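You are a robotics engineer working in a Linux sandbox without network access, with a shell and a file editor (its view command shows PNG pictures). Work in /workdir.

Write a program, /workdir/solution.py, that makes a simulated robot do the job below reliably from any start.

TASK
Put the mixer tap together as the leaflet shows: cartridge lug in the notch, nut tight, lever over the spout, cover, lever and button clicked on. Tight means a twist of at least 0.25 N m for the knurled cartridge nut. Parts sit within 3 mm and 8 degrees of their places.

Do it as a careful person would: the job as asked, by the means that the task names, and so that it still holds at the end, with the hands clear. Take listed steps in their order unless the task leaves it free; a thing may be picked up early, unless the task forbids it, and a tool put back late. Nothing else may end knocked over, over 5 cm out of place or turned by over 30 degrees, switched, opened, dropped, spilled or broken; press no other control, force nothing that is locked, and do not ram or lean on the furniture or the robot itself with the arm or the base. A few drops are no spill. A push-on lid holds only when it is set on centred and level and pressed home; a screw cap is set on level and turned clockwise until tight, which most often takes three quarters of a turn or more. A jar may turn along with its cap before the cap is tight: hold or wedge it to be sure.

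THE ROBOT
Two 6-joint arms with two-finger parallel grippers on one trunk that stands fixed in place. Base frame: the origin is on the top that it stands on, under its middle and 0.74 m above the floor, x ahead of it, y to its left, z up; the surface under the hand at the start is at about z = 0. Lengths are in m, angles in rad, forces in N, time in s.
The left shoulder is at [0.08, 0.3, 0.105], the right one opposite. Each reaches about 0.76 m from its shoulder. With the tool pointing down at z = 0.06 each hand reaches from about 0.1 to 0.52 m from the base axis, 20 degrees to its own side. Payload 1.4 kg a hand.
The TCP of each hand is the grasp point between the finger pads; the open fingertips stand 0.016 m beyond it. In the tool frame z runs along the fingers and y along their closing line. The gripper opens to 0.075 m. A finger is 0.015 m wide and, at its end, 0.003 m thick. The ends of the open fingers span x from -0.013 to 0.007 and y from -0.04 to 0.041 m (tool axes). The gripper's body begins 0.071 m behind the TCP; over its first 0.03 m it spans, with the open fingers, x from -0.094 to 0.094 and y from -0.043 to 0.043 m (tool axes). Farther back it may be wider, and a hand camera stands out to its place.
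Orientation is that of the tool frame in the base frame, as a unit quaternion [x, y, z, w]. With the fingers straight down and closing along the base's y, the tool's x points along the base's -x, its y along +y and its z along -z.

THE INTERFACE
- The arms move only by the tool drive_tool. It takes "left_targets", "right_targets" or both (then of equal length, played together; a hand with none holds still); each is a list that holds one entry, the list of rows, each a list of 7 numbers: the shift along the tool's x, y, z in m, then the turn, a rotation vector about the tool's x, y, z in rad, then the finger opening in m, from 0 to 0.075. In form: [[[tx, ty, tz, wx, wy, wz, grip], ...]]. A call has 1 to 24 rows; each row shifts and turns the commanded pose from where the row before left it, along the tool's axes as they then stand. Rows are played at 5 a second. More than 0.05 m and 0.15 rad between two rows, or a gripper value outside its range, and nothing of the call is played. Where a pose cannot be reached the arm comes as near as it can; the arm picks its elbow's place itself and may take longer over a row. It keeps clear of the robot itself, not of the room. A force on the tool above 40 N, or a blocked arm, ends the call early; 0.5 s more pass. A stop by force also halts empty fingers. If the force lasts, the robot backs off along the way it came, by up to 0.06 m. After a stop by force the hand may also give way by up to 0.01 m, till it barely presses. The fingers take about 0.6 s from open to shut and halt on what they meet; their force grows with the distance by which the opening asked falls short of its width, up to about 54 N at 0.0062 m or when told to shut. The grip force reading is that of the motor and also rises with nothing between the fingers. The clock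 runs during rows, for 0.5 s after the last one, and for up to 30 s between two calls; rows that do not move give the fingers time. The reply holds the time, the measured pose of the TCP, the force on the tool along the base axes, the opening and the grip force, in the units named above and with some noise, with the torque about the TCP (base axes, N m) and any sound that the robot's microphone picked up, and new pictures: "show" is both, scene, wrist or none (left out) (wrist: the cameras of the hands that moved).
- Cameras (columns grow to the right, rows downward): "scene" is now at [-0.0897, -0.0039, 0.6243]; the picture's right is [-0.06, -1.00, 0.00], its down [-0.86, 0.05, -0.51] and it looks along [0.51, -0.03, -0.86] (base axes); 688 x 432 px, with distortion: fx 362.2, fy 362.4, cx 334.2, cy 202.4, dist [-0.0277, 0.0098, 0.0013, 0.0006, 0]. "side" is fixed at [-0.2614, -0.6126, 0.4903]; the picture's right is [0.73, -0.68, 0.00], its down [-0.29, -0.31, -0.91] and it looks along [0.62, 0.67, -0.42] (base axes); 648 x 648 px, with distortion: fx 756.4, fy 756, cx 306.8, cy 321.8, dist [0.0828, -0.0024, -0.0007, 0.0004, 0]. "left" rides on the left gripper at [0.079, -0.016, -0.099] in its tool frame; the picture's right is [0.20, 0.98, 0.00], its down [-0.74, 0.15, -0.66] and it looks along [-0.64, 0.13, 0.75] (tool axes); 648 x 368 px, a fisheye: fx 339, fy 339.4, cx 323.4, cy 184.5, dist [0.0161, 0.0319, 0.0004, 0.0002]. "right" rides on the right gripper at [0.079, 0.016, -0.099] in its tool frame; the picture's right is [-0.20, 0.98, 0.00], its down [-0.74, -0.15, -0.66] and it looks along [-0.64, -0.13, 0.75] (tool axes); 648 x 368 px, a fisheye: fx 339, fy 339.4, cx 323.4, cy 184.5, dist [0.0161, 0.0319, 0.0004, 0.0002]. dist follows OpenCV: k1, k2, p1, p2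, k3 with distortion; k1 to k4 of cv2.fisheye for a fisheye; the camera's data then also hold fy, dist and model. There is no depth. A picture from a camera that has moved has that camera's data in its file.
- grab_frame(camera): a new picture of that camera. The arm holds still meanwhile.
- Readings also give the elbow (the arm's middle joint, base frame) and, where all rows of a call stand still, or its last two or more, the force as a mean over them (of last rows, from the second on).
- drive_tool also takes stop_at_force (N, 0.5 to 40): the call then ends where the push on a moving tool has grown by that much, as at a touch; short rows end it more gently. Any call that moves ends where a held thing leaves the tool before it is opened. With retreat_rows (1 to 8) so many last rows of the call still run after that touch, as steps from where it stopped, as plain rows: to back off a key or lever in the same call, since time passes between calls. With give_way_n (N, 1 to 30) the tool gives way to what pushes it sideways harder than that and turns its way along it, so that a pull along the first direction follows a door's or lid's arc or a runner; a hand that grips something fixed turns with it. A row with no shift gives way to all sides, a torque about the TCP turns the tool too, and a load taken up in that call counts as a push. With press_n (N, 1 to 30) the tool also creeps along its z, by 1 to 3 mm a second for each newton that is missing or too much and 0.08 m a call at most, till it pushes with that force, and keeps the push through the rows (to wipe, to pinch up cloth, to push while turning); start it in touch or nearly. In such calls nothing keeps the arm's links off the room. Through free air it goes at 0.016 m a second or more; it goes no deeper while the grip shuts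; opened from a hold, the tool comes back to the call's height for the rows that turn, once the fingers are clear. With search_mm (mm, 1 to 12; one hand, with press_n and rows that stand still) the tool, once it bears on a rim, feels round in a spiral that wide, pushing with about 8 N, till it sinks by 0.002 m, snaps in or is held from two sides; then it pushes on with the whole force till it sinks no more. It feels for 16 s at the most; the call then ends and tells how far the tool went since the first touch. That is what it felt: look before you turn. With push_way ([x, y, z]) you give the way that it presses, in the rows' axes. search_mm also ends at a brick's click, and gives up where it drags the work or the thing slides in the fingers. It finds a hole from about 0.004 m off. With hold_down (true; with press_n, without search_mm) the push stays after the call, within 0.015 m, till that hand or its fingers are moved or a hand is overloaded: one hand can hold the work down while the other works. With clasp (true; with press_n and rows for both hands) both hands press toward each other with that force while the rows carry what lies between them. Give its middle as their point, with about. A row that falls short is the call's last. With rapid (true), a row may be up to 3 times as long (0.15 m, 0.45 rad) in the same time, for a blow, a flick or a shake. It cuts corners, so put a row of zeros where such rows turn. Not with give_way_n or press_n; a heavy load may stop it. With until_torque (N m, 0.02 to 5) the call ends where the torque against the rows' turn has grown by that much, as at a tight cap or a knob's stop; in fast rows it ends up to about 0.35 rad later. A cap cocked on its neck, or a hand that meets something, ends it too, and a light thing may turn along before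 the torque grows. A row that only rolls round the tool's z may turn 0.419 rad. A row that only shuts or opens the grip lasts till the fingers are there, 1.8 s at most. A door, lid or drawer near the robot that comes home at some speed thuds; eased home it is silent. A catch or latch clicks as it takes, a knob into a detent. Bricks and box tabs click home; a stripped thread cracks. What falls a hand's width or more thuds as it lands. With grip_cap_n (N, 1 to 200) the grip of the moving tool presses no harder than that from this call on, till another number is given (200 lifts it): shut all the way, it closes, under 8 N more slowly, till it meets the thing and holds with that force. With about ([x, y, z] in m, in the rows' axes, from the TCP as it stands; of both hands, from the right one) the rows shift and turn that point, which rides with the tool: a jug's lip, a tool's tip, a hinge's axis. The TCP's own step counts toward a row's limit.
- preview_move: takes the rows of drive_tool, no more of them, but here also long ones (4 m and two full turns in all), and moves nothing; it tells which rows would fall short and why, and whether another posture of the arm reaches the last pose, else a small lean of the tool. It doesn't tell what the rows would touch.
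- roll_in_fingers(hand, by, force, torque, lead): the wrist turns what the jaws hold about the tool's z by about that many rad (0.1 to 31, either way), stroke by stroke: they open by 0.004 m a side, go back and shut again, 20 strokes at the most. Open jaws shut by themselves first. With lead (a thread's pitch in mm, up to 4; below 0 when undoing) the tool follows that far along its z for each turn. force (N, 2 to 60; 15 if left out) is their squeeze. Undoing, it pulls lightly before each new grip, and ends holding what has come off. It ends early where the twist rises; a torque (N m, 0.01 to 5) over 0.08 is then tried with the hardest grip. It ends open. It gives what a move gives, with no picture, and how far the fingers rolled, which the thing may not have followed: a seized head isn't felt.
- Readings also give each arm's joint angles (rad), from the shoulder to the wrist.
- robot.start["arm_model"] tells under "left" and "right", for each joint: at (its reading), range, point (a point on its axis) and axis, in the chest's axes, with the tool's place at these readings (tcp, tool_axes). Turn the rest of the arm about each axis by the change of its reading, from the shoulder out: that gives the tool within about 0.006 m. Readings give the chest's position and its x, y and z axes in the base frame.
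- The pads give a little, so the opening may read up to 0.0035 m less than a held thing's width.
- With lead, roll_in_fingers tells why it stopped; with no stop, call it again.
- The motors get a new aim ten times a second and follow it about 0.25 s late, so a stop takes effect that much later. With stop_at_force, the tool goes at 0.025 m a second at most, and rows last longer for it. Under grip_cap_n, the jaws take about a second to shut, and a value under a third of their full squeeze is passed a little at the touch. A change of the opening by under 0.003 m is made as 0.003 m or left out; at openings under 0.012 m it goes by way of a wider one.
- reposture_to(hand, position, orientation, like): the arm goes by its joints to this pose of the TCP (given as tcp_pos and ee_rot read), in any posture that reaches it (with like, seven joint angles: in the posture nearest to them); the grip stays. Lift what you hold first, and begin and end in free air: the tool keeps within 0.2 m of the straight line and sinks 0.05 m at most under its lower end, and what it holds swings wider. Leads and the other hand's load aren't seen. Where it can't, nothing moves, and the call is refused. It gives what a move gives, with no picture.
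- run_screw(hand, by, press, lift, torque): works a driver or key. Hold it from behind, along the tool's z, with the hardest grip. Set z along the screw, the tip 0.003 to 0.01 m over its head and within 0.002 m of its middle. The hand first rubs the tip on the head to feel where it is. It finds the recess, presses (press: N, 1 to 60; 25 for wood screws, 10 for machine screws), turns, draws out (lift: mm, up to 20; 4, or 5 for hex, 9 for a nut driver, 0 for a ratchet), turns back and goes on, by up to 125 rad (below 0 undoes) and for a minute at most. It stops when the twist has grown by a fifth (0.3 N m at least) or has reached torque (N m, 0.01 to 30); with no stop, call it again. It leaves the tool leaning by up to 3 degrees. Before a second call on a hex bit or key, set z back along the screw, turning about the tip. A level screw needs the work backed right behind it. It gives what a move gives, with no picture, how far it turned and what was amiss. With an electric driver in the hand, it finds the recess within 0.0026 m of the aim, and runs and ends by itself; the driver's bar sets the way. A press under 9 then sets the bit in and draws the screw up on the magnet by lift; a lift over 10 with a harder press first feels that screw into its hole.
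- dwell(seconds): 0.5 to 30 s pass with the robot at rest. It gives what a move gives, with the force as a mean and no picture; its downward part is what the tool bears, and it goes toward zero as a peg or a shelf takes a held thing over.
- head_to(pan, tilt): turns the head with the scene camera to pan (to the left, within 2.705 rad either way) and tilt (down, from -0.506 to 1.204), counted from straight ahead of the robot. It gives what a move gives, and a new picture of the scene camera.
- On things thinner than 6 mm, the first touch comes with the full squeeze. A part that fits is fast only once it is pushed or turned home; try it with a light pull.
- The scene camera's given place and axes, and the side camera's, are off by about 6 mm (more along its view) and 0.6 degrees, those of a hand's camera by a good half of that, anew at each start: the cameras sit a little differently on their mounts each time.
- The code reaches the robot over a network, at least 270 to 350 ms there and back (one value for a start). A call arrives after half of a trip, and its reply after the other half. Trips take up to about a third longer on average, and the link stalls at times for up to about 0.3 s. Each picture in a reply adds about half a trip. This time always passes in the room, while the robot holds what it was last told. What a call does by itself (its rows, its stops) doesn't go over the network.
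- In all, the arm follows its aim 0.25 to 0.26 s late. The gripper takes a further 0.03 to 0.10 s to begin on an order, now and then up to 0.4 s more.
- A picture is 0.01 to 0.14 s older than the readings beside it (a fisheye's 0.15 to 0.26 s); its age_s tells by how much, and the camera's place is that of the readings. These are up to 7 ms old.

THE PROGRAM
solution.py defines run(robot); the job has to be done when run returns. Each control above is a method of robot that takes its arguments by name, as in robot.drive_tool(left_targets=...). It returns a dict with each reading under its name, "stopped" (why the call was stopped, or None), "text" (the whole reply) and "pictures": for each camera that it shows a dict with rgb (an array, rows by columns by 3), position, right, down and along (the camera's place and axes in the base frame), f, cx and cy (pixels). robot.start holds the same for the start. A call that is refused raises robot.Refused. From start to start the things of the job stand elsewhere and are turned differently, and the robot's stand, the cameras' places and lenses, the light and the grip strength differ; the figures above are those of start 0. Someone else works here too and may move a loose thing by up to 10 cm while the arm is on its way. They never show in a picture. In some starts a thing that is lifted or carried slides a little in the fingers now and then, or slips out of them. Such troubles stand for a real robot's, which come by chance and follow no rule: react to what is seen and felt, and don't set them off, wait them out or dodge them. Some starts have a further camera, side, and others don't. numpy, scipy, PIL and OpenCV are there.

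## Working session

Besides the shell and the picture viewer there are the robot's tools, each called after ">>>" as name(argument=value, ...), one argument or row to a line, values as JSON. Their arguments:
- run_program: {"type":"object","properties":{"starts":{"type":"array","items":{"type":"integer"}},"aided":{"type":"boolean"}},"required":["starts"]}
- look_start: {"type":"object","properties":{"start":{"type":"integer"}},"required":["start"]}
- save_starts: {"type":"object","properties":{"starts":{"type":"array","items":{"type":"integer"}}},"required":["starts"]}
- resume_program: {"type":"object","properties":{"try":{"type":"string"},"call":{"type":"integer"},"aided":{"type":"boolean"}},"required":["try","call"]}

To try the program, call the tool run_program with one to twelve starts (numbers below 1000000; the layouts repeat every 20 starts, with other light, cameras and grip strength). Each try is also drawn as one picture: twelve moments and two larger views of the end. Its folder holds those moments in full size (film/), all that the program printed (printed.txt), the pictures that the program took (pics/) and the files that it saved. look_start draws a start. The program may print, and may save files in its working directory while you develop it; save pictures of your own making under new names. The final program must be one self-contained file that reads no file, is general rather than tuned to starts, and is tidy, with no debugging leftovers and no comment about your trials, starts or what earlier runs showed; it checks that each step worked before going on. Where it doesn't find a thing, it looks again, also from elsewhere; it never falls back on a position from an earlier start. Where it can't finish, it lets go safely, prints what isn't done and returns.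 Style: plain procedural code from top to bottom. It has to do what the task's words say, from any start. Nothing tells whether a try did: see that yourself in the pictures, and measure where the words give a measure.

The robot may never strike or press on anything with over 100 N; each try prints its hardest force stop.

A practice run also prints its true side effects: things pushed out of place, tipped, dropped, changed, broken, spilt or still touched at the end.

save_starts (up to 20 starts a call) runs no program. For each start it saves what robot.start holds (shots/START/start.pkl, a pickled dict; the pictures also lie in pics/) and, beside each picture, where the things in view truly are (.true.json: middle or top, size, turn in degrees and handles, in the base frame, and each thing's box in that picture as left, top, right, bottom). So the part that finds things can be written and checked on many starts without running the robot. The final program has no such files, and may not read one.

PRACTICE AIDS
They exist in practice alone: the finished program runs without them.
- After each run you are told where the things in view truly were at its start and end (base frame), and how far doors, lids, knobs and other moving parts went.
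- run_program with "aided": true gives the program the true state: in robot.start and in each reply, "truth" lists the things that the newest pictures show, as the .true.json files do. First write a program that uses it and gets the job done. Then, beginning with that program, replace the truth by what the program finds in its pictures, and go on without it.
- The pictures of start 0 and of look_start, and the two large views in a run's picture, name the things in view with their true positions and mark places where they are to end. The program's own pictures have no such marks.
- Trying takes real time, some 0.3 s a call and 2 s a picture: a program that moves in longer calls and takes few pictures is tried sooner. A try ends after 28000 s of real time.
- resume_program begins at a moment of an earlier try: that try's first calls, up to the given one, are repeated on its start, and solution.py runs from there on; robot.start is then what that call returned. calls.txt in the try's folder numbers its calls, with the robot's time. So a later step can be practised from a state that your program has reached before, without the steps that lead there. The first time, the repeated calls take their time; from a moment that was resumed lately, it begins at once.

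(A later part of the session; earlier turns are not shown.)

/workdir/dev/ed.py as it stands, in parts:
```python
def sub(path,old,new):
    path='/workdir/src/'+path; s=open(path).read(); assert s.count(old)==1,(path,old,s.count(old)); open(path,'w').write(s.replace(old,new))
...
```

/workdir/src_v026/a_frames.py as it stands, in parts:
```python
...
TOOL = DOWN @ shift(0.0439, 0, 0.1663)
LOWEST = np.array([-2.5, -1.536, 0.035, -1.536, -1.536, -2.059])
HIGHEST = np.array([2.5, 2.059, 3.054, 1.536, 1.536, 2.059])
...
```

```bash
cd /workdir; cat src/g_steps.py
```

```text
# ---------------------------------------------------------------- looking about

def park(hand):
    if np.abs(true_joints(hand) - PARKED[hand]).max() > 0.1:
        travel(hand, PARKED[hand], 0 if held_by(hand) else 0.075)


def free_hand_near(spot):
    hand = HANDS[int(spot[1] < 0)]
    return other_hand(hand) if held_by(hand) else hand


def view(hand, spot, away=0.28, worth=None):
    """Takes a hand's camera to a viewpoint on a spot, by default one high up and unlike the last. Gives the picture."""
    def fresh(way, q):
        return way[2] + min(1.5, *(np.linalg.norm(q - before) for before in NOW[hand + " views"][-4:]))

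    park(other_hand(hand))
    NOW[hand + " views"].append(viewing_joints(hand, spot, away, worth or fresh))
    travel(hand, NOW[hand + " views"][-1], 0.075, 0.035)
    return photograph(hand)


def find_trays_and_tap():
    """Looks with the scene camera; where that is not enough, with the arms out of the way and the head turned."""
    robot = NOW["robot"]
    look("scene")
    for pan in (0, 0.3, -0.3):
        if not any(map(missing, (*TRAYS, "tap"))):
            return
        for hand in HANDS:
            park(hand)
        picture = robot.head_to(pan=pan, tilt=0.95)["pictures"]["scene"]
        place_scene_camera(picture)
        look("scene", picture=picture)
    if "leaflet" not in NOW:
        raise Trouble("the trays are not to be seen")


def calibrate():
    """Learns the errors of each arm from a few unlike views of its tray and of the tap."""
    find_trays_and_tap()
    for hand in HANDS:
        while len(NOW[hand + " views"]) < 4:
            name = "tap" if len(NOW[hand + " views"]) == 2 and not missing("tap") else hand + " tray"
            picture = view(hand, pose(name)[:3, 3])
            fit(picture, hand + " camera", [hand + " fingers"])
            look(hand, picture=picture)


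def survey(needed):
    """Makes sure where everything is. What is missing is sought from new viewpoints, first where it was last seen."""
    find_trays_and_tap()
    middle = np.array([NOW["leaflet"][0] - 0.17, NOW["leaflet"][1]])
    for attempt in range(9):
        lost = [name for name in ("tap", *PARTS) if PARENT[name] is None and missing(name)]
        if not lost:
            return
        spot = middle + [0, (0.25, -0.25, 0)[attempt % 3]]
        if attempt < 3 and LOST_AT[lost[0]]:
            spot = LOST_AT[lost[0]][-1][:2]
        elif attempt < 3 and lost[0] in PARTS:
            spot = middle + [0, 0.25 if lost[0] in PARTS[:3] else -0.25]
        hand = free_hand_near(spot)
        look(hand, picture=view(hand, (*spot, 0.02)))
    for name in ("tap", needed):
        if missing(name):
            raise Trouble(f"the {name} is not to be found")


def find_lug():
    """Looks at the cartridge from one side after another till its black lug shows against the white."""
    angles, sides = np.arange(0, 360, 5) * DEG, []
    outward = np.c_[-np.cos(angles), -np.sin(angles), 0 * angles]

    def new_side(way, q):
        return min(np.linalg.norm(way - side) for side in sides or [(0, np.sign(spot[1]), 0)]) - abs(way[2] - 0.7)

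    for _ in range(6):
        spot = put(pose("cartridge"), np.array([0, 0, 0.02]))
        hand = free_hand_near(spot)
        picture = view(hand, spot, 0.2, new_side)
        look(hand, "cartridge", picture)
        points, seen = outward * 0.0176 + [0, 0, 0.019], relative("cartridge", hand + " camera")
        way = inv(seen)[:3, 3] - points
        facing = np.sum(outward * way, 1) > 0.3 * np.linalg.norm(way, axis=1)
        facing &= unhidden(hand + " camera", "cartridge", put(pose("cartridge"), points))
        light = colours(picture, project(picture, put(seen, points))[None], 0.7)[0].mean(1)
        dark = facing & (light < 0.4 * np.median(light[facing]) if facing.any() else False)
        if dark.sum() >= 3:
            turned = np.angle(np.exp(1j * angles[dark]).sum())
            believe("cartridge", PARENT["cartridge"], LOCAL["cartridge"] @ turn(2, turned), spread(5, 0.5, 0.5, 6))
            return look(hand, "cartridge", picture)
        towards = pose(hand + " camera")[:3, 3] - spot
        sides.append(towards / np.linalg.norm(towards))
    raise Trouble("the cartridge's lug is not to be seen")


# ---------------------------------------------------------------- handling a part

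def rise(hand, height=0.045):
    glide(hand, shift(z=height) @ pose(hand), 0.012)


def reach_for(name, hand, grip):
    """Brings the open fingers round a part from above."""
    def tool(height):
        return shift(z=height) @ pose(name) @ grip

    needed = PARENT[name] or name
    park(other_hand(hand))
    travel(hand, joints_near(hand, tool(0.045)), open_for(name, 0.026))
    look(hand, needed)
    if missing(name) or ease_to_take(hand, name, tool(0), surroundings(hand, skip=(name,), alone=True)) < -0.3:
        raise Trouble(f"there is no room to grip the {name}")
    glide(hand, tool(0.002))
    look(hand, needed)
    if np.abs(settle(hand, tool(0), 1.0 * MM, 8)).max() > 3.5 * MM:
        raise Trouble(f"the fingers do not get round the {name}")


def fetch(name):
    """Picks a part up with a grip that leads to the tap, or else to a stopover."""
    NOW["lug unseen"] = name == "cartridge" and lying(pose(name))
    if name == "cartridge" and not NOW["lug unseen"]:
        find_lug()
    for goals in (standing_places,) if NOW["lug unseen"] else (goals_on_tap, stopovers, standing_places):
        _, hand, grip = choose_grip(name, pose(name), goals(name))
        if hand:
            break
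    else:
        raise Trouble(f"the {name} is out of reach")
    reach_for(name, hand, grip)
    set_grip(hand, 0, grip_cap_n=float(SQUEEZE[name]))
    if abs(NOW[hand + " opening"] - WIDTH[name] + 0.001) > 0.004:
        lose(name)
        raise Trouble(f"the fingers missed the {name}")
    rehang(name, hand)
    NOW["clicked"] = None
    LOCAL[name] = shift(y=-put(LOCAL[name], np.array([0, 0, TIPS[name] + 0.005]))[1]) @ LOCAL[name]
    loosen(name, spread(0.7, 0.4, 1.2, 1.5))
    rise(hand)
    look(hand)


def move_to(name, goal, within, rounds):
    """Creeps until a held part has this pose. Gives how far aside it then is."""
    return np.linalg.norm(settle(PARENT[name], goal, within, rounds, LOCAL[name])[:2])


def tool_for(name, goal):
    return goal @ inv(LOCAL[name])


def let_go(name, parent, local, covariance):
    """Opens the fingers and draws them up."""
    hand = PARENT[name]
    believe(name, parent, local, covariance)
    set_grip(hand, open_for(name, 0.01))
    rise(hand)


def set_down(name):
    """Stands a held part on a tray, at a stopover if it can."""
    hand = PARENT[name]
    for goals in (stopovers, standing_places):
        comfort, goal = best_goal(hand, name, inv(LOCAL[name]), goals(name), surroundings(hand, alone=True))
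        if comfort > -0.25:
            break
    else:
        raise Trouble(f"there is no place to put the {name} down")
    park(other_hand(hand))
    travel(hand, joints_near(hand, tool_for(name, shift(z=0.045) @ goal)))
    look(hand)
    move_to(name, shift(z=0.04) @ goal, 1.0 * MM, 5)
    glide(hand, tool_for(name, shift(z=0.005) @ goal))
    move_to(name, goal, 1.0 * MM, 6)
    let_go(name, None, goal, spread(2, 0.3, 0.2, 3))
    look(hand, name)


# ---------------------------------------------------------------- fitting a part to the tap

#                  seal, cartridge, nut, cover, lever, button, rod
NARROWS = by_part([], [], [120], [131], [], [], [])  # heights short of a further narrow rim
TOUCH = by_part(108.5, 102.5, 107.5, 101, 138, 163, 58)  # the height down to which a part goes without a push
CLICKING = ("cover", "lever", "button")
NUT_PITCH, NUT_TRAVEL = 1.5 * MM, 4.5 * MM
PECKS = np.array([(0, 0), (1.5, 0), (-1.5, 0), (0, 1.3), (0, -1.3), (3, 0), (-3, 0), (1.8, 1.5), (-1.8, -1.5), (1.8, -1.5),
                  (-1.8, 1.5)]) * MM  # along and across the line of sight


def over_seat(name, height):
    """The pose of a held part over its place, with its foot at this height. A round one keeps its yaw."""
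    T = shift(*NOW["aside"]) @ pose("tap") @ seat(name, height)
    return T if name in KEYED else T @ turn(2, heading(pose(name)) - heading(T))


def height_on_tap(name):
    return relative(name, "tap")[2, 3]


def look_across(name):
    """Lets the free hand look at a held part from the side, since the holder's own camera judges its distance poorly."""
    def side_on(way, q):
        eye = (tool_at(hand, q) @ LOCAL[hand + " camera"])[:3, 3]
        return abs(way @ pose(PARENT[name])[:3, 1]) + unhidden(hand + " camera", name, points, eye).mean()

    hand = other_hand(PARENT[name])
    points = put(pose("tap") @ seat(name, RIM[name]), np.outer([0.002, 0.01, 0.02], [0, 0, 1]))
    with suppress(Trouble):
        travel(hand, viewing_joints(hand, points[1], 0.2, side_on), 0.075, 0.035)
    look(hand)
    park(hand)


def line_up(name, height):
    """Brings a held part exactly over its place."""
    NOW["aside"] = 0, 0
    glide(PARENT[name], tool_for(name, over_seat(name, height + 0.005)), 0.005)
    move_to(name, over_seat(name, height), 1.0 * MM, 4)
    look(PARENT[name], "tap")
    if name == "rod":
        look_across(name)
    if move_to(name, over_seat(name, height), 0.5 * MM, 10) > 1.2 * MM:
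        raise Trouble(f"the {name} does not line up")


def creep_down(name):
    """Gives whether a held part goes down without catching on a rim."""
    top = height_on_tap(name)
    for height in np.linspace(top, TOUCH[name], int(abs(top - TOUCH[name]) / 0.0025) + 2)[1:]:
        move_to(name, over_seat(name, height), 0.6 * MM, 3)
        if height_on_tap(name) > height + 0.003:
            return False
    return True


def lower(name):
    """Lowers a held part. Where it catches, it is lifted, looked at again and tried a little to one side after another."""
    hand = PARENT[name]
    if creep_down(name):
        return
    above = height_on_tap(name) + 0.004
    move_to(name, over_seat(name, above), 0.6 * MM, 5)
    look(hand, "tap")
    look_across(name)
    x, y = (pose(name) - pose(hand + " camera"))[:2, 3]
    for peck in PECKS:
        NOW["aside"] = turn(2, np.arctan2(y, x))[:2, :2] @ peck
        move_to(name, over_seat(name, above), 0.5 * MM, 8)
        if creep_down(name):
            return
    raise Trouble(f"the {name} catches on the way in")


def push_home(name, forces, twists=(0, 0)):
    """Pushes a held part down ever harder, turning it by these degrees, till it clicks. Then it eases off, lest the
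    arm spring forward when the fingers open."""
    hand, goal = PARENT[name], over_seat(name, height_on_tap(name))
    tools = [tool_for(name, goal @ turn(2, angle * DEG)) for angle in twists]
    try:
        for force in forces:
            bear(hand, tools, goal[:3, 3], force)
            if NOW.get("clicked") == name:
                break
    finally:
        bear(hand, tools[-1:], goal[:3, 3], force / 2, hold=0)
        bear(hand, tools[-1:], goal[:3, 3], 0)


def sits_right(name, height):
    miss = np.abs(twist(inv(seat(name, height)) @ relative(name, "tap")))
    return miss[:3].max() < 0.0025 and tilt(LOCAL[name]) < 6 * DEG and (name not in KEYED or miss[5] < 7 * DEG)


def confirm(name, hand, height):
    """Sees that a part which has been let go sits at its place, from further viewpoints if need be."""
    for attempt in range(4):
        picture = view(hand, put(pose(name), np.array([0, 0, TIPS[name]])), 0.22) if attempt else photograph(hand)
        found = look(hand, picture=picture)
        if missing("tap"):
            survey(name)
        elif share(found.get(name, [])) > FOUND:
            if not sits_right(name, height):
                raise Trouble(f"the {name} does not sit right")
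            return
    lose(name)
    raise Trouble(f"the {name} is not on the tap")


def fit_part(name):
    """Brings a part from wherever it is to its place on the tap."""
    survey(name)
    if PARENT[name] == "tap" and sits_right(name, SEAT[name]) and (name not in CLICKING or NOW.get("clicked") == name):
        return confirm(name, free_hand_near(pose("tap")[:3, 3]), SEAT[name])
    if PARENT[name] not in HANDS:
        fetch(name)
    hand = PARENT[name]
    comfort, goal = best_goal(hand, name, inv(LOCAL[name]), goals_on_tap(name), surroundings(hand, alone=True))
    if comfort < -0.25 or NOW["lug unseen"]:
        set_down(name)
        raise Trouble(f"no grip on the {name} leads to the tap")
    park(other_hand(hand))
    travel(hand, joints_near(hand, tool_for(name, shift(z=RIM[name] + 0.02 - RELEASE[name]) @ goal)))
    look(hand, "tap")
    for height in (RIM[name] + 0.004, *NARROWS[name]):
        line_up(name, height)
    lower(name)
    if name == "rod":
        look_across(name)
        if np.linalg.norm((relative(name, "tap") - seat(name, 0))[:2, 3]) > 0.005:
            raise Trouble("the rod is beside its tube")
    if name == "cartridge":
        push_home(name, (8,), (0, 3, 5, 2, -2, -3, 0))
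        if height_on_tap(name) > SEAT[name] + 0.005:
            push_home(name, (8,), (0, 3, 6, 9, 12, 6, 0, -3, -6, -9, -4, 0))
        push_home(name, (18, 22), (0, 3, 5, 2, -2, -3, 0))
    if name in CLICKING:
        push_home(name, range(10, 41, 5))
        if NOW.get("clicked") != name:
            raise Trouble(f"the {name} does not click")
    let_go(name, "tap", seat(name, SEAT[name]), spread(1, 3, 1.5, 4))
    confirm(name, hand, SEAT[name])


def twist_on_tap(hand):
    """The torque about the tap's axis that holds the hand back from turning clockwise."""
    reply, arm = NOW["reply"], pose(hand)[:3, 3] - pose("tap")[:3, 3]
    return reply[hand + "_ft_torque"][2] + np.cross(arm, reply[hand + "_wrist_force"])[2]


def nut_seat():
    """The pose of the nut on the tap, as far down as it has been screwed."""
    return seat("nut", SEAT["nut"] - min(NUT_PITCH * NOW["nut turned"] / (2 * np.pi), NUT_TRAVEL))


def nut_tool(yaw, lean):
    return shift(*(pose("tap") @ nut_seat())[:3, 3]) @ grip_frame("nut", yaw, lean)


def longest_stroke():
    """The hand, the lean and the first and last yaw of the longest stroke that an arm can make round the nut."""
    yaws, best = np.arange(150, -151, -5) * DEG, (0, None)
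    for hand in HANDS:
        around = surroundings(hand, skip=("nut", "cartridge"), alone=True)
        for lean in np.arange(15, 46, 5) * DEG:
            start = 0
            for i, yaw in enumerate(yaws):
                if ease(hand, nut_tool(yaw, lean), -0.004, 0.066, around) < 0.05:
                    start = i + 1
                elif yaws[start] - yaw - 2 * lean + 2 > best[0]:
                    best = yaws[start] - yaw - 2 * lean + 2, (hand, lean, yaws[start], yaw)
    if best[1] is None or best[1][2] - best[1][3] < 0.5:
        raise Trouble("no arm has room to turn the nut")
    return best[1]


def screw_nut():
    """Runs the nut down in strokes of the whole arm about the tap's axis, the last of it in short steps till it is tight."""
    def hand_yaw():
        return heading(pose(hand) @ inv(grip_frame("nut", 0, lean)))

    def sweep(to):
        return [nut_tool(yaw, lean) for yaw in np.linspace(hand_yaw(), to, int(abs(hand_yaw() - to) / 0.13) + 2)]

    def regrip(yaw):
        play(hand, [rest(hand)], 0.066)
        if NOW.pop(hand + " stopped", False):
            restate_aim(hand)
        follow(hand, [joints_for(hand, T) for T in sweep(yaw)[1:]])
        look(hand, "tap")
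        settle(hand, nut_tool(yaw, lean), 1.5 * MM, 5)
        set_grip(hand, 0, grip_cap_n=200)
        if abs(NOW[hand + " opening"] - WIDTH["nut"]) > 0.004:
            raise Trouble("the fingers missed the nut")
        return hand_yaw()

    survey("nut")
    NOW.setdefault("nut turned", 0.0)
    hand, lean, first, last = longest_stroke()
    around = surroundings(hand, skip=("nut",), alone=True)
    tool = max((nut_tool(yaw, lean) for yaw in np.linspace(first, last, 9)), key=lambda T: ease_to_take(hand, "nut", T, around))
    reach_for("nut", hand, inv(pose("nut")) @ tool)
    axis, free_run = pose("tap")[:3, 3], 2 * np.pi * (NUT_TRAVEL / NUT_PITCH - 0.25)
    running, tight = True, False
    while not tight:
        if NOW["nut turned"] > 2 * free_run:
            raise Trouble("the nut does not get tight")
        believe("nut", "tap", nut_seat(), spread(0.5, 1.5, 0.5, 1))
        yaw = start = regrip(first)
        if running and NOW["nut turned"] < free_run - 0.3:
            try:
                bear(hand, sweep(max(last, yaw - free_run + NOW["nut turned"])), axis, 1.5, hold=0, until_torque=0.6)
            except Trouble:
                running = False
        else:
            twists = []
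            while yaw > last + 0.1 and not tight:
                growth = twists[-1] - min(np.median(twists[:5]), 0.2) if twists else 0.1
                tight, step = growth > 0.45, (7 if growth < 0.1 else 1.5) * DEG
                if not tight:
                    bear(hand, [nut_tool(yaw, lean), nut_tool(yaw - step, lean)], axis, 1.5, hold=0)
                    yaw -= step
                    twists.append(twist_on_tap(hand))
        NOW["nut turned"] += start - hand_yaw()
    play(hand, [rest(hand)])
    play(hand, [rest(hand)] * 2, 0.066)
    believe("nut", "tap", seat("nut", SEAT["nut"] - NUT_TRAVEL), spread(1, 3, 1.5, 4))
    loosen("tap", spread(0.5, 0, 0, 1))
    rise(hand)
    confirm("nut", hand, SEAT["nut"] - NUT_TRAVEL)


# ---------------------------------------------------------------- the job

def back_off(hand):
    """Takes a hand up from whatever it is at."""
    room = clearance(hand, true_joints(hand), NOW[hand + " opening"], surroundings(hand), load_of(hand))
    if room.min() < 0.03 and pose(hand)[2, 3] < 0.2:
        play(hand, [rest(hand)] * 2)
        if not held_by(hand):
            set_grip(hand, NOW[hand + " opening"] + 0.014)
        rise(hand)


def persist(step, *arguments):
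    """Tries a step till it works out, each time from where things then are."""
    failures = Trouble, NOW["robot"].Refused
    for _ in range(8):
        try:
            return step(*arguments)
        except failures as trouble:
            last = trouble
        for hand in HANDS:
            with suppress(*failures):
                back_off(hand)
    raise Trouble(last)


def clear_hands():
    for hand in HANDS:
        if held_by(hand):
            set_down(held_by(hand))
        park(hand)


def run(robot):
    begin(robot)
    to_do = list(PARTS)
    try:
        persist(calibrate)
        for name in PARTS:
            persist(fit_part, name)
            if name == "nut":
                persist(screw_nut)
            to_do.remove(name)
    except Trouble as trouble:
        print(f"Not done: {', '.join(to_do)}, since {trouble}.")
    try:
        persist(clear_hands)
    except Trouble as trouble:
        print(f"The hands are not clear, since {trouble}.")
```

```bash
cd /workdir; cat src/dbg.py src/x2.py build.sh dev/plan1.py dev/ed.py dev/env.py
```

```text
# ================================================================ DEV ONLY
import pickle, time, os, functools, traceback
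np.set_printoptions(precision=2, suppress=True, linewidth=220)
TRUE_NAME={'tap':'tap body','seal':'seal plate','cartridge':'tap cartridge','rod':'waste rod','nut':'knurled cartridge nut','cover':'dome cover','lever':'tap lever','button':'lever button','left tray':'green cartridge tray','right tray':'green lever tray'}
DBG=dict(calls=0,truth={},log=[],pics=0,t0=time.time(),draw=True,save=True,file=None,depth=0)
def say(*a,loud=False):
    s=' '.join(map(str,a))
    if DBG['file']: DBG['file'].write(f"c{DBG['calls']} "+'  '*DBG['depth']+s+'\n'); DBG['file'].flush()
    if loud or DBG.get('loud'): print(f"c{DBG['calls']}",s)
def true_pose(name,truth=None):
    t=(truth or DBG['truth'])[TRUE_NAME[name]]; yaw=np.radians(t['yaw']-90); c=np.array(t['centre']); c[2]=t['foot_top_z'][0]
    return upright(*c,yaw)@shift({'tap':-0.0243,'lever':-0.0325,'cartridge':0.0015}.get(name,0))
class Spy:
    def __init__(s,robot): s.r=robot; s.start=robot.start; s.Refused=robot.Refused; s.note(robot.start)
    def note(s,r):
        DBG['fresh']=[t['name'] for t in r.get('truth') or []]
        for t in r.get('truth') or []: DBG['truth'][t['name']]=t
    def __getattr__(s,n):
        def f(**k):
            try: r=getattr(s.r,n)(**k)
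            except s.Refused as e: say('REFUSED',n,str(e)[:200],loud=True); raise
            DBG['calls']+=1; s.note(r)
            extra=[l for l in r['text'].split('\n') if l.strip() and not l.startswith(('left_','right_','chest','head','time_s')) and 'joints allow' not in l]
            if extra and n not in('grab_frame','head_to'): say('!',n,' | '.join(extra)[:260],loud=not('snap' in extra[0] or 'torque grew' in extra[0]))
            DBG['log'].append(dict(n=n,call=DBG['calls'],k=k,r={a:b for a,b in r.items() if a!='pictures'},aim={h:NOW.get(h+' aim') for h in HANDS}))
            return r
        return f
def state():
    import copy
    return copy.deepcopy(dict(NOW={k:v for k,v in NOW.items() if k not in('robot','reply')},COVARIANCE=COVARIANCE,PARENT=PARENT,LOCAL=LOCAL,JOINT_ERROR=JOINT_ERROR,BREAKAWAY=BREAKAWAY,LOST_AT=LOST_AT,calls=DBG['calls'],truth=DBG['truth'],fresh=DBG.get('fresh'),reply={k:v for k,v in NOW['reply'].items() if k!='pictures'}))
def checkpoint(tag):
    if not DBG['save']: return
    pickle.dump(state(),open(f'cp_{DBG["calls"]}.pkl','wb')); pickle.dump(DBG['log'],open('log.pkl','wb'))
    say(f"== {tag}: sim {NOW['reply']['time_s']:.0f}s real {time.time()-DBG['t0']:.0f}s cpu {time.process_time():.0f}s pics {DBG['pics']}",loud=tag=='end')
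def restore(s,robot=None):
    import copy
    s=pickle.load(open(s,'rb')) if isinstance(s,str) else copy.deepcopy(s)
    NOW.clear(); NOW.update(s['NOW']); NOW['robot']=robot; NOW['reply']=s['reply']; COVARIANCE[:]=s['COVARIANCE']
    for k in ('PARENT','LOCAL','JOINT_ERROR','BREAKAWAY'): globals()[k].clear(); globals()[k].update(s.get(k,{}))
    LOST_AT.update({n:[] for n in THINGS}); LOST_AT.update(s.get('LOST_AT',{n:[np.r_[v,0.01]] for n,v in s.get('LAST_SEEN',{}).items()}))
    for h in HANDS: NOW.setdefault(h+' barred',[])
    NOW.setdefault('lug unseen',False); NOW.setdefault('aside',(0,0))
    DBG['calls']=s['calls']; DBG['truth']=s['truth']; DBG['fresh']=s.get('fresh') or []
    for h in HANDS: SHAPES[h+' fingers']=finger_shape(NOW[h+' opening'])
def drawing(picture,camera,names,scale=1.5):
    im=cv2.resize(picture['rgb'][:,:,::-1],None,fx=scale,fy=scale,interpolation=cv2.INTER_CUBIC)
    for n in names:
        if missing(n): continue
        seen=relative(n,camera+' camera'); rows=visible_edges(picture,camera+' camera',n,seen)
        for u in project(picture,put(seen,rows[:,:3])): cv2.circle(im,tuple((((u+0.5)*scale-0.5)*16).astype(int).tolist()),14,(255,0,255),-1,cv2.LINE_AA,4)
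    return im[::-1,::-1].copy() if camera in HANDS else im
def mmdeg(d): return np.r_[d[:3]/MM,d[3:]/DEG]
def sds(C): return mmdeg(np.sqrt(np.abs(np.diag(C))))
def err(name):
    if name not in TRUE_NAME or TRUE_NAME[name] not in DBG.get('fresh',()) or missing(name): return ''
    T=true_pose(name); P=pose(name)
    return f" e{((P-T)[:3,3]/MM).round(1)}"+(f" y{wrap(heading(P)-heading(T))/DEG:.0f}" if name in(*KEYED,'tap') else '')+f" t{tilt(P)/DEG:.0f}/{DBG['truth'][TRUE_NAME[name]]['tilt']}"
def where(name): return 'missing' if missing(name) else f"{pose(name)[:3,3].round(3).tolist()} yaw {heading(pose(name))/DEG:.0f} tilt {tilt(pose(name))/DEG:.0f}"
def from_truth(robot):
    for n in TRUE_NAME:
        T=true_pose(n)
        if 'tray' in n: T=upright(*T[:2,3],0)
        believe(n,None,T,spread(1,0.2,0.1,1) if n not in PARTS else spread(1,0.3,0.2,2))
    believe('rod stand',None,LOCAL['rod'].copy(),spread(1,0.3,0.2,2)); NOW["leaflet"]=(pose(TRAYS[0])+pose(TRAYS[1]))[:2,3]/2+[0.147,0]
def rel(name):
    d=mmdeg(twist(relative(name,'tap'))); h=PARENT[name] if PARENT[name] in HANDS else 'left'; r=NOW['reply']
    return f"rel {d[:3].round(1)} tilt {tilt(relative(name,'tap'))/DEG:.1f} yaw {heading(relative(name,'tap'))/DEG:.1f} F {r.get(h+'_wrist_force')} w {r.get(h+'_gripper_width')}"
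def around(name):
    def deco(g):
        f=globals()[name]; globals()[name]=lambda *a,**k: g(f,*a,**k)
    return deco
@around('look')
def _(f,camera,needed=None,picture=None):
    picture=picture or photograph(camera); k=DBG['pics']; DBG['pics']+=1; before=state(); out={}; t=time.process_time()
    if DBG['save']:
        os.makedirs('dbg',exist_ok=True)
        pickle.dump(dict(state=before,camera=camera,needed=needed,picture={a:b for a,b in picture.items() if isinstance(a,str)}),open(f'dbg/{k:03d}.pkl','wb'))
    try: out=f(camera,needed,picture); return out
    finally:
        if DBG['save']: cv2.imwrite(f'dbg/{k:03d}.jpg',drawing(picture,camera,THINGS))
        say(f'pic {k} {camera} {time.process_time()-t:.1f}s:','|'.join(f'{n[:7]} {share(s):.2f}/{len(s)}{err(n) if n in(needed,DBG.get("part")) else ""}' for n,s in out.items()))
@around('search')
def _(f,picture,camera,name):
    f(picture,camera,name)
    if not missing(name): say('found',name,where(name),err(name),loud=bool(LOST_AT[name]))
@around('lose')
def _(f,name): say('LOSE',name,where(name),'pic',DBG['pics']-1,loud=True); f(name)
@around('track')
def _(f,picture,camera,name):
    before=LOCAL[name]; out=f(picture,camera,name); d=mmdeg(twist(LOCAL[name]@inv(before))); d[:3]=(LOCAL[name]-before)[:3,3]/MM
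    if np.abs(d[:3]).max()>2 or np.abs(d[3:]).max()>3 or share(out.get(name,[]))<FOUND: say('SLID',name,d.round(1),f'{share(out.get(name,[])):.2f} pic',DBG['pics']-1,loud=True)
    if TRUE_NAME[name] in DBG.get('fresh',()):
        t=DBG['truth'][TRUE_NAME[name]]; e=(pose(name)-true_pose(name))[:3,3]/MM
        if np.abs(e).max()>3 or abs(t['tilt']-tilt(pose(name))/DEG)>3.5: say('BADFIT',name,err(name),'pic',DBG['pics']-1,loud=True)
    return out
def _step(n):
    @around(n)
    def _(f,*a,**k):
        if n in('fit_part','screw_nut','calibrate','clear_hands'): DBG['part']=a[0] if a else 'nut'; checkpoint(n+str(a))
        say(n,*[x for x in a if isinstance(x,(str,float,int))]); DBG['depth']+=1
        try: out=f(*a,**k)
        except Trouble as e:
            if DBG['depth']==1: say('TROUBLE',n,*a[:1],e,loud=True)
            raise
        finally: DBG['depth']-=1
        if n in('line_up','lower','push_home','confirm','look_across'): say('->',rel(a[0]))
        if n=='creep_down' and not out: say('CAUGHT',a[0],(np.array(NOW['aside'])/MM).round(1),rel(a[0])[:24],loud=True)
        if n=='find_lug': say('->',where('cartridge'))
        if n=='screw_nut': say('nut turns',round(NOW['nut turned']/2/np.pi,2),'twist',DBG.get('twist'),loud=True)
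        return out
for n in('fit_part','screw_nut','calibrate','clear_hands','fetch','find_lug','set_down','line_up','lower','push_home','confirm','back_off','look_across','creep_down'): _step(n)
@around('reach_for')
def _(f,name,hand,grip):
    T=pose(name)@grip; say('grip',name,hand,f'lean {np.arccos(-T[2,2])/DEG:.0f} yaw {np.arctan2(-T[1,0],-T[0,0])/DEG:.0f}'); f(name,hand,grip)
@around('longest_stroke')
def _(f): o=f(); say('stroke',o[0],np.array(o[1:])/DEG); return o
@around('bear')
def _(f,hand,tools,spot,force,**k):
    try: return f(hand,tools,spot,force,**k)
    finally:
        if held_by(hand): say('bear',force,len(tools),rel(held_by(hand)))
        else: DBG['twist']=round(twist_on_tap(hand),2); say('turn',len(tools),f"{NOW['nut turned']/2/np.pi:.2f}",f'yaw {heading(pose(hand)@DOWN)/DEG:.1f} twist',DBG['twist'])
@around('run')
def _(f,robot):
    DBG['file']=open('log.txt','w')
    try: (globals().get('main') or f)(Spy(robot))
    finally: checkpoint('end')


def main(robot):
    begin(robot); persist(calibrate); R=np.random.default_rng(int(abs(robot.start['left_tcp_pos'][0]*1e4+robot.start['right_tcp_pos'][2]*1e7)))
    globals()['search']=lambda *a:None
    out=[]
    for name in ('rod','button','cover','lever','nut','seal'):
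        try:
            if missing(name): continue
            fetch(name); hand=PARENT[name]
            comfort,goal=best_goal(hand,name,inv(LOCAL[name]),goals_on_tap(name),surroundings(hand,alone=True))
            q=joints_near(hand,tool_for(name,shift(z=RIM[name]+0.02-RELEASE[name])@goal))
            real=globals()['play']; frac=R.uniform(0.15,0.75)
            def cut(hand,aims,grip=None,**k):
                rows=[]; n=max(int(len(aims)*frac)-3,0)
                for i,a in enumerate(np.clip(aims,LOWEST,HIGHEST)):
                    here,goal=tool_at(hand,NOW[hand+' aim']),tool_at(hand,a); d=twist(inv(here)@goal)
                    count=int(max(np.linalg.norm(d[:3])/0.048,np.linalg.norm(d[3:])/0.145))+1; way=[between(here,goal,j/count) for j in range(count+1)]
                    rows+=[[*twist(inv(x)@y).tolist(),0 if i<n else open_for(name,0.01)] for x,y in zip(way,way[1:])]; NOW[hand+' aim']=a
                for f in range(0,len(rows),24): take_reply(robot.drive_tool(**{hand+'_targets':[rows[f:f+24]]}))
                NOW[hand+' grip']=open_for(name,0.01)
            globals()['play']=cut
            try: travel(hand,q)
            finally: globals()['play']=real
            believe(name,None,NOWHERE,0); park(hand); look('scene'); t=DBG['truth'][TRUE_NAME[name]]
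            k0=DBG['pics']
            for i in range(6 if name=='rod' else 1):
                h=free_hand_near(t['centre']); look(h,picture=view(h,(*t['centre'][:2],0.02),0.24)); t=DBG['truth'][TRUE_NAME[name]]
            say('DROPPED',name,f'{frac:.2f}',t['centre'],t['foot_top_z'],'tilt',t['tilt'],'yaw',t['yaw'],'pics',k0,DBG['pics']-1,loud=True)
        except Trouble as e:
            say('T',name,e,loud=True)
            for h in HANDS: back_off(h)
#!/bin/bash
# build.sh exp.py -> solution.py with the dev layer
cd /workdir/src; cat [a-z]_*.py dbg.py "$@" > /workdir/solution.py
exec(open("/workdir/dev/env.py").read())
def desc(name,place,hand,grip):
    T=place@grip; return f"{hand[0]}{np.arccos(-T[2,2])/DEG:.0f}"
for n in map(int,sys.argv[1].split(',')):
    r=fresh(n); from_truth(r); t=time.time(); line=f'{n}: '
    for h in HANDS: NOW[h+' joints']=PARKED[h].copy()
    for name in PARTS:
        w,hand,grip=choose_grip(name,pose(name),goals_on_tap(name))
        if hand is None:
            S=stopovers(name); w2,hand,grip=choose_grip(name,pose(name),S); line+=f'[stop {len(S)} {w2:.2f} '
            c,goal=best_goal(hand,name,grip,S,surroundings(hand,skip=(name,),alone=True)); line+=f'{desc(name,pose(name),hand,grip)} to {goal[:2,3]} {heading(goal)/DEG:.0f}] '
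            believe(name,None,goal,0); w,hand,grip=choose_grip(name,pose(name),goals_on_tap(name))
        line+=f'{name[:3]} {desc(name,pose(name),hand,grip)} {w:.2f} | '
        if name=="rod":
            c,goal=best_goal(hand,name,grip,goals_on_tap(name),surroundings(hand,skip=(name,),alone=True)); x,y,_=(inv(pose("tap")@seat(name,0))@goal@grip@LOCAL[hand+" camera"])[:3,3]; line+=f"bearing {np.arctan2(y,x)/DEG:.0f} ease {c:.2f} "
        believe(name,'tap',seat(name,SEAT[name]),0)
        if name=='nut':
            NOW['nut turned']=0; o=longest_stroke(); line+=f'stroke {o[0][0]}{o[1]/DEG:.0f} {(o[2]-o[3])/DEG:.0f} | '
    print(line,f'{time.time()-t:.0f}s',flush=True)
def sub(path,old,new):
    path='/workdir/src/'+path; s=open(path).read(); assert s.count(old)==1,(path,old,s.count(old)); open(path,'w').write(s.replace(old,new))
def span(path,start,end,new):
    path='/workdir/src/'+path; s=open(path).read(); a=s.index(start); b=s.index(end,a) if end else len(s); open(path,'w').write(s[:a]+new+s[b:])
import glob,sys
sys.path.insert(0,'/workdir/dev')
exec(''.join(open(f).read() for f in sorted(glob.glob('/workdir/src/[a-z]_*.py')))+open('/workdir/src/dbg.py').read())
from sheet import tile
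DBG['save']=False
class Fake:
    Refused=KeyError
    def __init__(s,n):
        import json
        s.start=pickle.load(open(f'/workdir/shots/{n}/start.pkl','rb'))
        s.start['truth']=[t for c in('left','right','side','scene') for t in json.load(open(f'/workdir/shots/{n}/pics/000_{c}.true.json'))['things']]
def fresh(n):
    NOW.clear(); COVARIANCE[:]=0; PARENT.clear(); LOCAL.clear(); LOST_AT.update({n:[] for n in THINGS}); DBG['truth']={}
    for k in JOINT_ERROR: JOINT_ERROR[k][:]=0
    r=Spy(Fake(n)); begin(r); return r
```

```bash
cd /workdir; (python3 dev/plan1.py 0,1,2,3,4,5,6,7,8,9 > /tmp/p_a.txt &  python3 dev/plan1.py 10,11,12,13,14,15,16,17,18,19 > /tmp/p_b.txt; wait); cat /tmp/p_a.txt /tmp/p_b.txt
python3 - <<'E'
import sys; sys.path.insert(0,'dev')
from ed import *
sub('a_frames.py','LOWEST = np.array([-2.5, -1.536, 0.035, -1.536, -1.536, -2.059])','LOWEST = np.array([-2.5, -1.536, 0.47, -1.536, -1.536, -2.059])  # the elbow stays bent, where it follows briskly')
E
(python3 dev/plan1.py 0,1,2,3,4,5,6,7,8,9 > /tmp/p_c.txt &  python3 dev/plan1.py 10,11,12,13,14,15,16,17,18,19 > /tmp/p_d.txt; wait); cat /tmp/p_c.txt /tmp/p_d.txt
```

```text
0: sea l10 1.62 | car l20 1.36 | nut l20 2.09 | stroke l15 180 | cov r20 1.35 | lev r25 2.48 | but r25 1.63 | rod r25 2.49 | bearing -8 ease 1.30  4s
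1: sea l10 1.62 | car l20 1.71 | nut l25 2.06 | stroke l15 180 | cov r15 1.42 | lev l35 2.22 | but r25 1.63 | rod r25 2.27 | bearing 1 ease 1.08  4s
2: sea l10 1.61 | car l30 1.86 | nut l25 2.06 | stroke l15 160 | cov r20 1.35 | lev r25 2.49 | but r25 1.63 | rod r25 2.24 | bearing 2 ease 1.04  4s
3: sea l10 1.61 | car l20 2.58 | nut l25 2.05 | stroke r15 190 | cov r15 1.44 | [stop 14 2.76 r10 to [ 0.3  -0.23] -90] lev r25 2.49 | but r20 1.64 | rod r25 2.49 | bearing -178 ease 1.29  8s
4: sea r25 1.54 | car l40 2.23 | nut l30 1.94 | stroke r20 130 | cov r25 1.27 | lev r30 2.41 | but r25 1.59 | rod r30 1.91 | bearing 3 ease 0.80  3s
5: sea l20 1.58 | car l25 2.49 | nut l25 2.03 | stroke r15 135 | cov r20 1.35 | [stop 14 2.76 r10 to [ 0.37 -0.23] -90] lev r35 2.22 | but r25 1.61 | rod r35 2.26 | bearing -158 ease 1.24  8s
6: sea l10 1.57 | car l20 2.58 | nut l20 2.09 | stroke l15 185 | cov r15 1.44 | lev l35 1.11 | but r25 1.63 | rod r20 2.55 | bearing 172 ease 1.27  4s
7: sea r10 1.61 | car r30 2.41 | nut r25 2.06 | stroke r15 165 | cov r20 1.35 | [stop 12 2.76 r10 to [ 0.4  -0.33] 90] lev r30 2.37 | but r25 1.63 | rod r35 2.27 | bearing 142 ease 1.25  8s
8: sea l10 1.57 | car l25 2.13 | nut l20 2.10 | stroke l15 190 | cov r20 1.35 | lev l25 2.49 | but r25 1.62 | rod r25 1.77 | bearing 22 ease 0.58  4s
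9: sea l10 1.60 | car l20 2.52 | nut l25 2.06 | stroke r15 195 | cov r15 1.44 | lev l35 2.22 | but r20 1.64 | rod r35 2.32 | bearing 152 ease 1.30  4s
10: sea l20 1.55 | car l25 2.45 | nut l30 1.97 | stroke r15 145 | cov r20 1.35 | [stop 15 2.76 r10 to [ 0.4  -0.23] -90] lev r25 2.49 | but r25 1.62 | rod r25 2.49 | bearing 172 ease 1.30  8s
11: sea l10 1.61 | car l20 1.18 | nut l25 2.00 | stroke l15 165 | cov r20 1.35 | lev r30 2.31 | but r25 1.63 | rod r25 2.49 | bearing -8 ease 1.30  4s
12: sea l15 1.59 | car l25 2.49 | nut l25 2.06 | stroke r15 185 | cov r15 1.44 | [stop 18 2.76 r10 to [ 0.3  -0.23] 150] lev l40 2.23 | but r20 1.63 | rod r25 2.49 | bearing 162 ease 1.30  8s
13: sea l20 1.57 | car l30 2.38 | nut l25 2.00 | stroke l25 130 | cov r25 1.26 | lev r30 2.41 | but r30 1.59 | rod r30 1.71 | bearing 3 ease 0.60  3s
14: sea l15 1.59 | car l30 2.41 | nut l25 2.06 | stroke r15 185 | cov r15 1.44 | lev l35 2.22 | but r20 1.63 | rod r25 1.92 | bearing 11 ease 0.73  4s
15: sea l15 1.58 | car l30 1.71 | nut l25 2.02 | stroke r15 170 | cov r20 1.35 | lev l35 2.22 | but r25 1.63 | rod r25 2.27 | bearing 2 ease 1.08  4s
16: sea r10 1.63 | car l45 2.04 | nut r20 2.11 | stroke r15 200 | cov r15 1.44 | lev r20 2.35 | but r20 1.64 | rod r20 2.53 | bearing 1 ease 1.25  4s
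17: sea r15 1.60 | car l30 2.41 | nut l25 2.01 | stroke r15 160 | cov r20 1.35 | lev r25 2.48 | but r25 1.63 | rod r30 2.10 | bearing -8 ease 0.99  4s
18: sea l10 1.61 | car l20 1.27 | nut l25 2.01 | stroke r15 180 | cov r15 1.44 | lev r40 2.00 | but r25 1.63 | rod r25 2.49 | bearing -9 ease 1.30  4s
19: sea l15 1.58 | car l35 2.32 | nut l25 2.05 | stroke l15 130 | cov r20 1.35 | lev r30 2.37 | but r25 1.61 | rod r25 1.76 | bearing -38 ease 0.56  3s
0: sea l10 1.62 | car l20 1.36 | nut l20 2.09 | stroke l15 180 | cov r20 1.35 | lev r25 2.48 | but r25 1.63 | rod r25 2.49 | bearing -8 ease 1.30  4s
1: sea l10 1.62 | car l20 1.71 | nut l25 2.06 | stroke l15 180 | cov r15 1.42 | lev l35 2.05 | but r25 1.63 | rod r25 2.27 | bearing 1 ease 1.08  4s
2: sea l10 1.61 | car l30 1.86 | nut l25 2.06 | stroke l15 160 | cov r20 1.35 | lev r25 2.49 | but r25 1.63 | rod r25 2.24 | bearing 2 ease 1.04  4s
3: sea l10 1.61 | car l20 2.58 | nut l25 2.05 | stroke r15 190 | cov r15 1.44 | [stop 13 2.76 r10 to [ 0.3  -0.23] -90] lev r25 2.49 | but r20 1.64 | rod r25 2.49 | bearing -178 ease 1.29  9s
4: sea l25 1.54 | car l40 2.23 | nut l30 1.92 | stroke r20 130 | cov r25 1.27 | lev r30 2.41 | but r25 1.59 | rod r30 1.91 | bearing 3 ease 0.80  3s
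5: sea l20 1.58 | car l25 2.49 | nut l25 2.03 | stroke r15 135 | cov r20 1.35 | [stop 14 2.76 r10 to [ 0.37 -0.23] -90] lev r35 2.22 | but r25 1.61 | rod r35 2.26 | bearing -158 ease 1.24  8s
6: sea l10 1.57 | car l20 2.58 | nut l20 2.09 | stroke l15 185 | cov r15 1.44 | lev l35 1.11 | but r25 1.63 | rod r20 2.55 | bearing 172 ease 1.27  4s
7: sea r10 1.61 | car r30 2.41 | nut r30 1.97 | stroke r15 165 | cov r20 1.35 | [stop 12 2.76 r10 to [ 0.4  -0.33] 90] lev r30 2.37 | but r25 1.63 | rod r35 2.27 | bearing 142 ease 1.25  8s
8: sea l10 1.57 | car l25 2.13 | nut l20 2.10 | stroke l15 190 | cov r20 1.35 | lev l25 2.49 | but r25 1.62 | rod r25 1.77 | bearing 22 ease 0.58  4s
9: sea l10 1.60 | car l20 2.52 | nut l25 2.06 | stroke r15 195 | cov r15 1.44 | lev l35 2.05 | but r20 1.64 | rod r35 2.32 | bearing 152 ease 1.30  4s
10: sea l20 1.55 | car l25 2.45 | nut l30 1.97 | stroke r15 145 | cov r20 1.35 | [stop 14 2.76 r10 to [ 0.4  -0.23] -90] lev r25 2.49 | but r25 1.62 | rod r25 2.49 | bearing 172 ease 1.30  8s
11: sea l10 1.61 | car l20 1.18 | nut l25 2.00 | stroke l15 165 | cov r20 1.35 | lev r30 2.31 | but r25 1.63 | rod r25 2.49 | bearing -8 ease 1.30  4s
12: sea l15 1.59 | car l25 2.49 | nut l25 2.06 | stroke r15 185 | cov r15 1.44 | [stop 18 2.76 r10 to [ 0.3  -0.23] 150] lev l40 2.23 | but r20 1.63 | rod r25 2.49 | bearing 162 ease 1.30  9s
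13: sea l20 1.57 | car l30 2.38 | nut l25 2.00 | stroke l25 130 | cov r25 1.26 | lev r30 2.41 | but r30 1.59 | rod r30 1.69 | bearing 3 ease 0.58  3s
14: sea l15 1.59 | car l30 2.41 | nut l25 2.06 | stroke r15 185 | cov r15 1.44 | lev l35 2.05 | but r20 1.63 | rod r25 1.92 | bearing 11 ease 0.73  4s
15: sea l15 1.58 | car l30 1.71 | nut l25 2.02 | stroke r15 170 | cov r20 1.35 | lev l35 2.05 | but r25 1.63 | rod r25 2.27 | bearing 2 ease 1.08  4s
16: sea r10 1.63 | car l45 2.04 | nut r20 2.11 | stroke r15 200 | cov r15 1.44 | lev r20 2.35 | but r20 1.64 | rod r20 2.53 | bearing 1 ease 1.25  4s
17: sea r15 1.60 | car l30 2.41 | nut l25 2.01 | stroke r15 160 | cov r20 1.35 | lev r25 2.48 | but r25 1.63 | rod r30 2.10 | bearing -8 ease 0.99  4s
18: sea l10 1.61 | car l20 1.27 | nut l25 2.01 | stroke r15 180 | cov r15 1.44 | lev r40 2.00 | but r25 1.63 | rod r25 2.49 | bearing -9 ease 1.30  4s
19: sea l15 1.58 | car l35 2.32 | nut l25 2.05 | stroke l15 130 | cov r20 1.35 | lev r30 2.37 | but r25 1.61 | rod r25 1.76 | bearing -38 ease 0.56  3s
```

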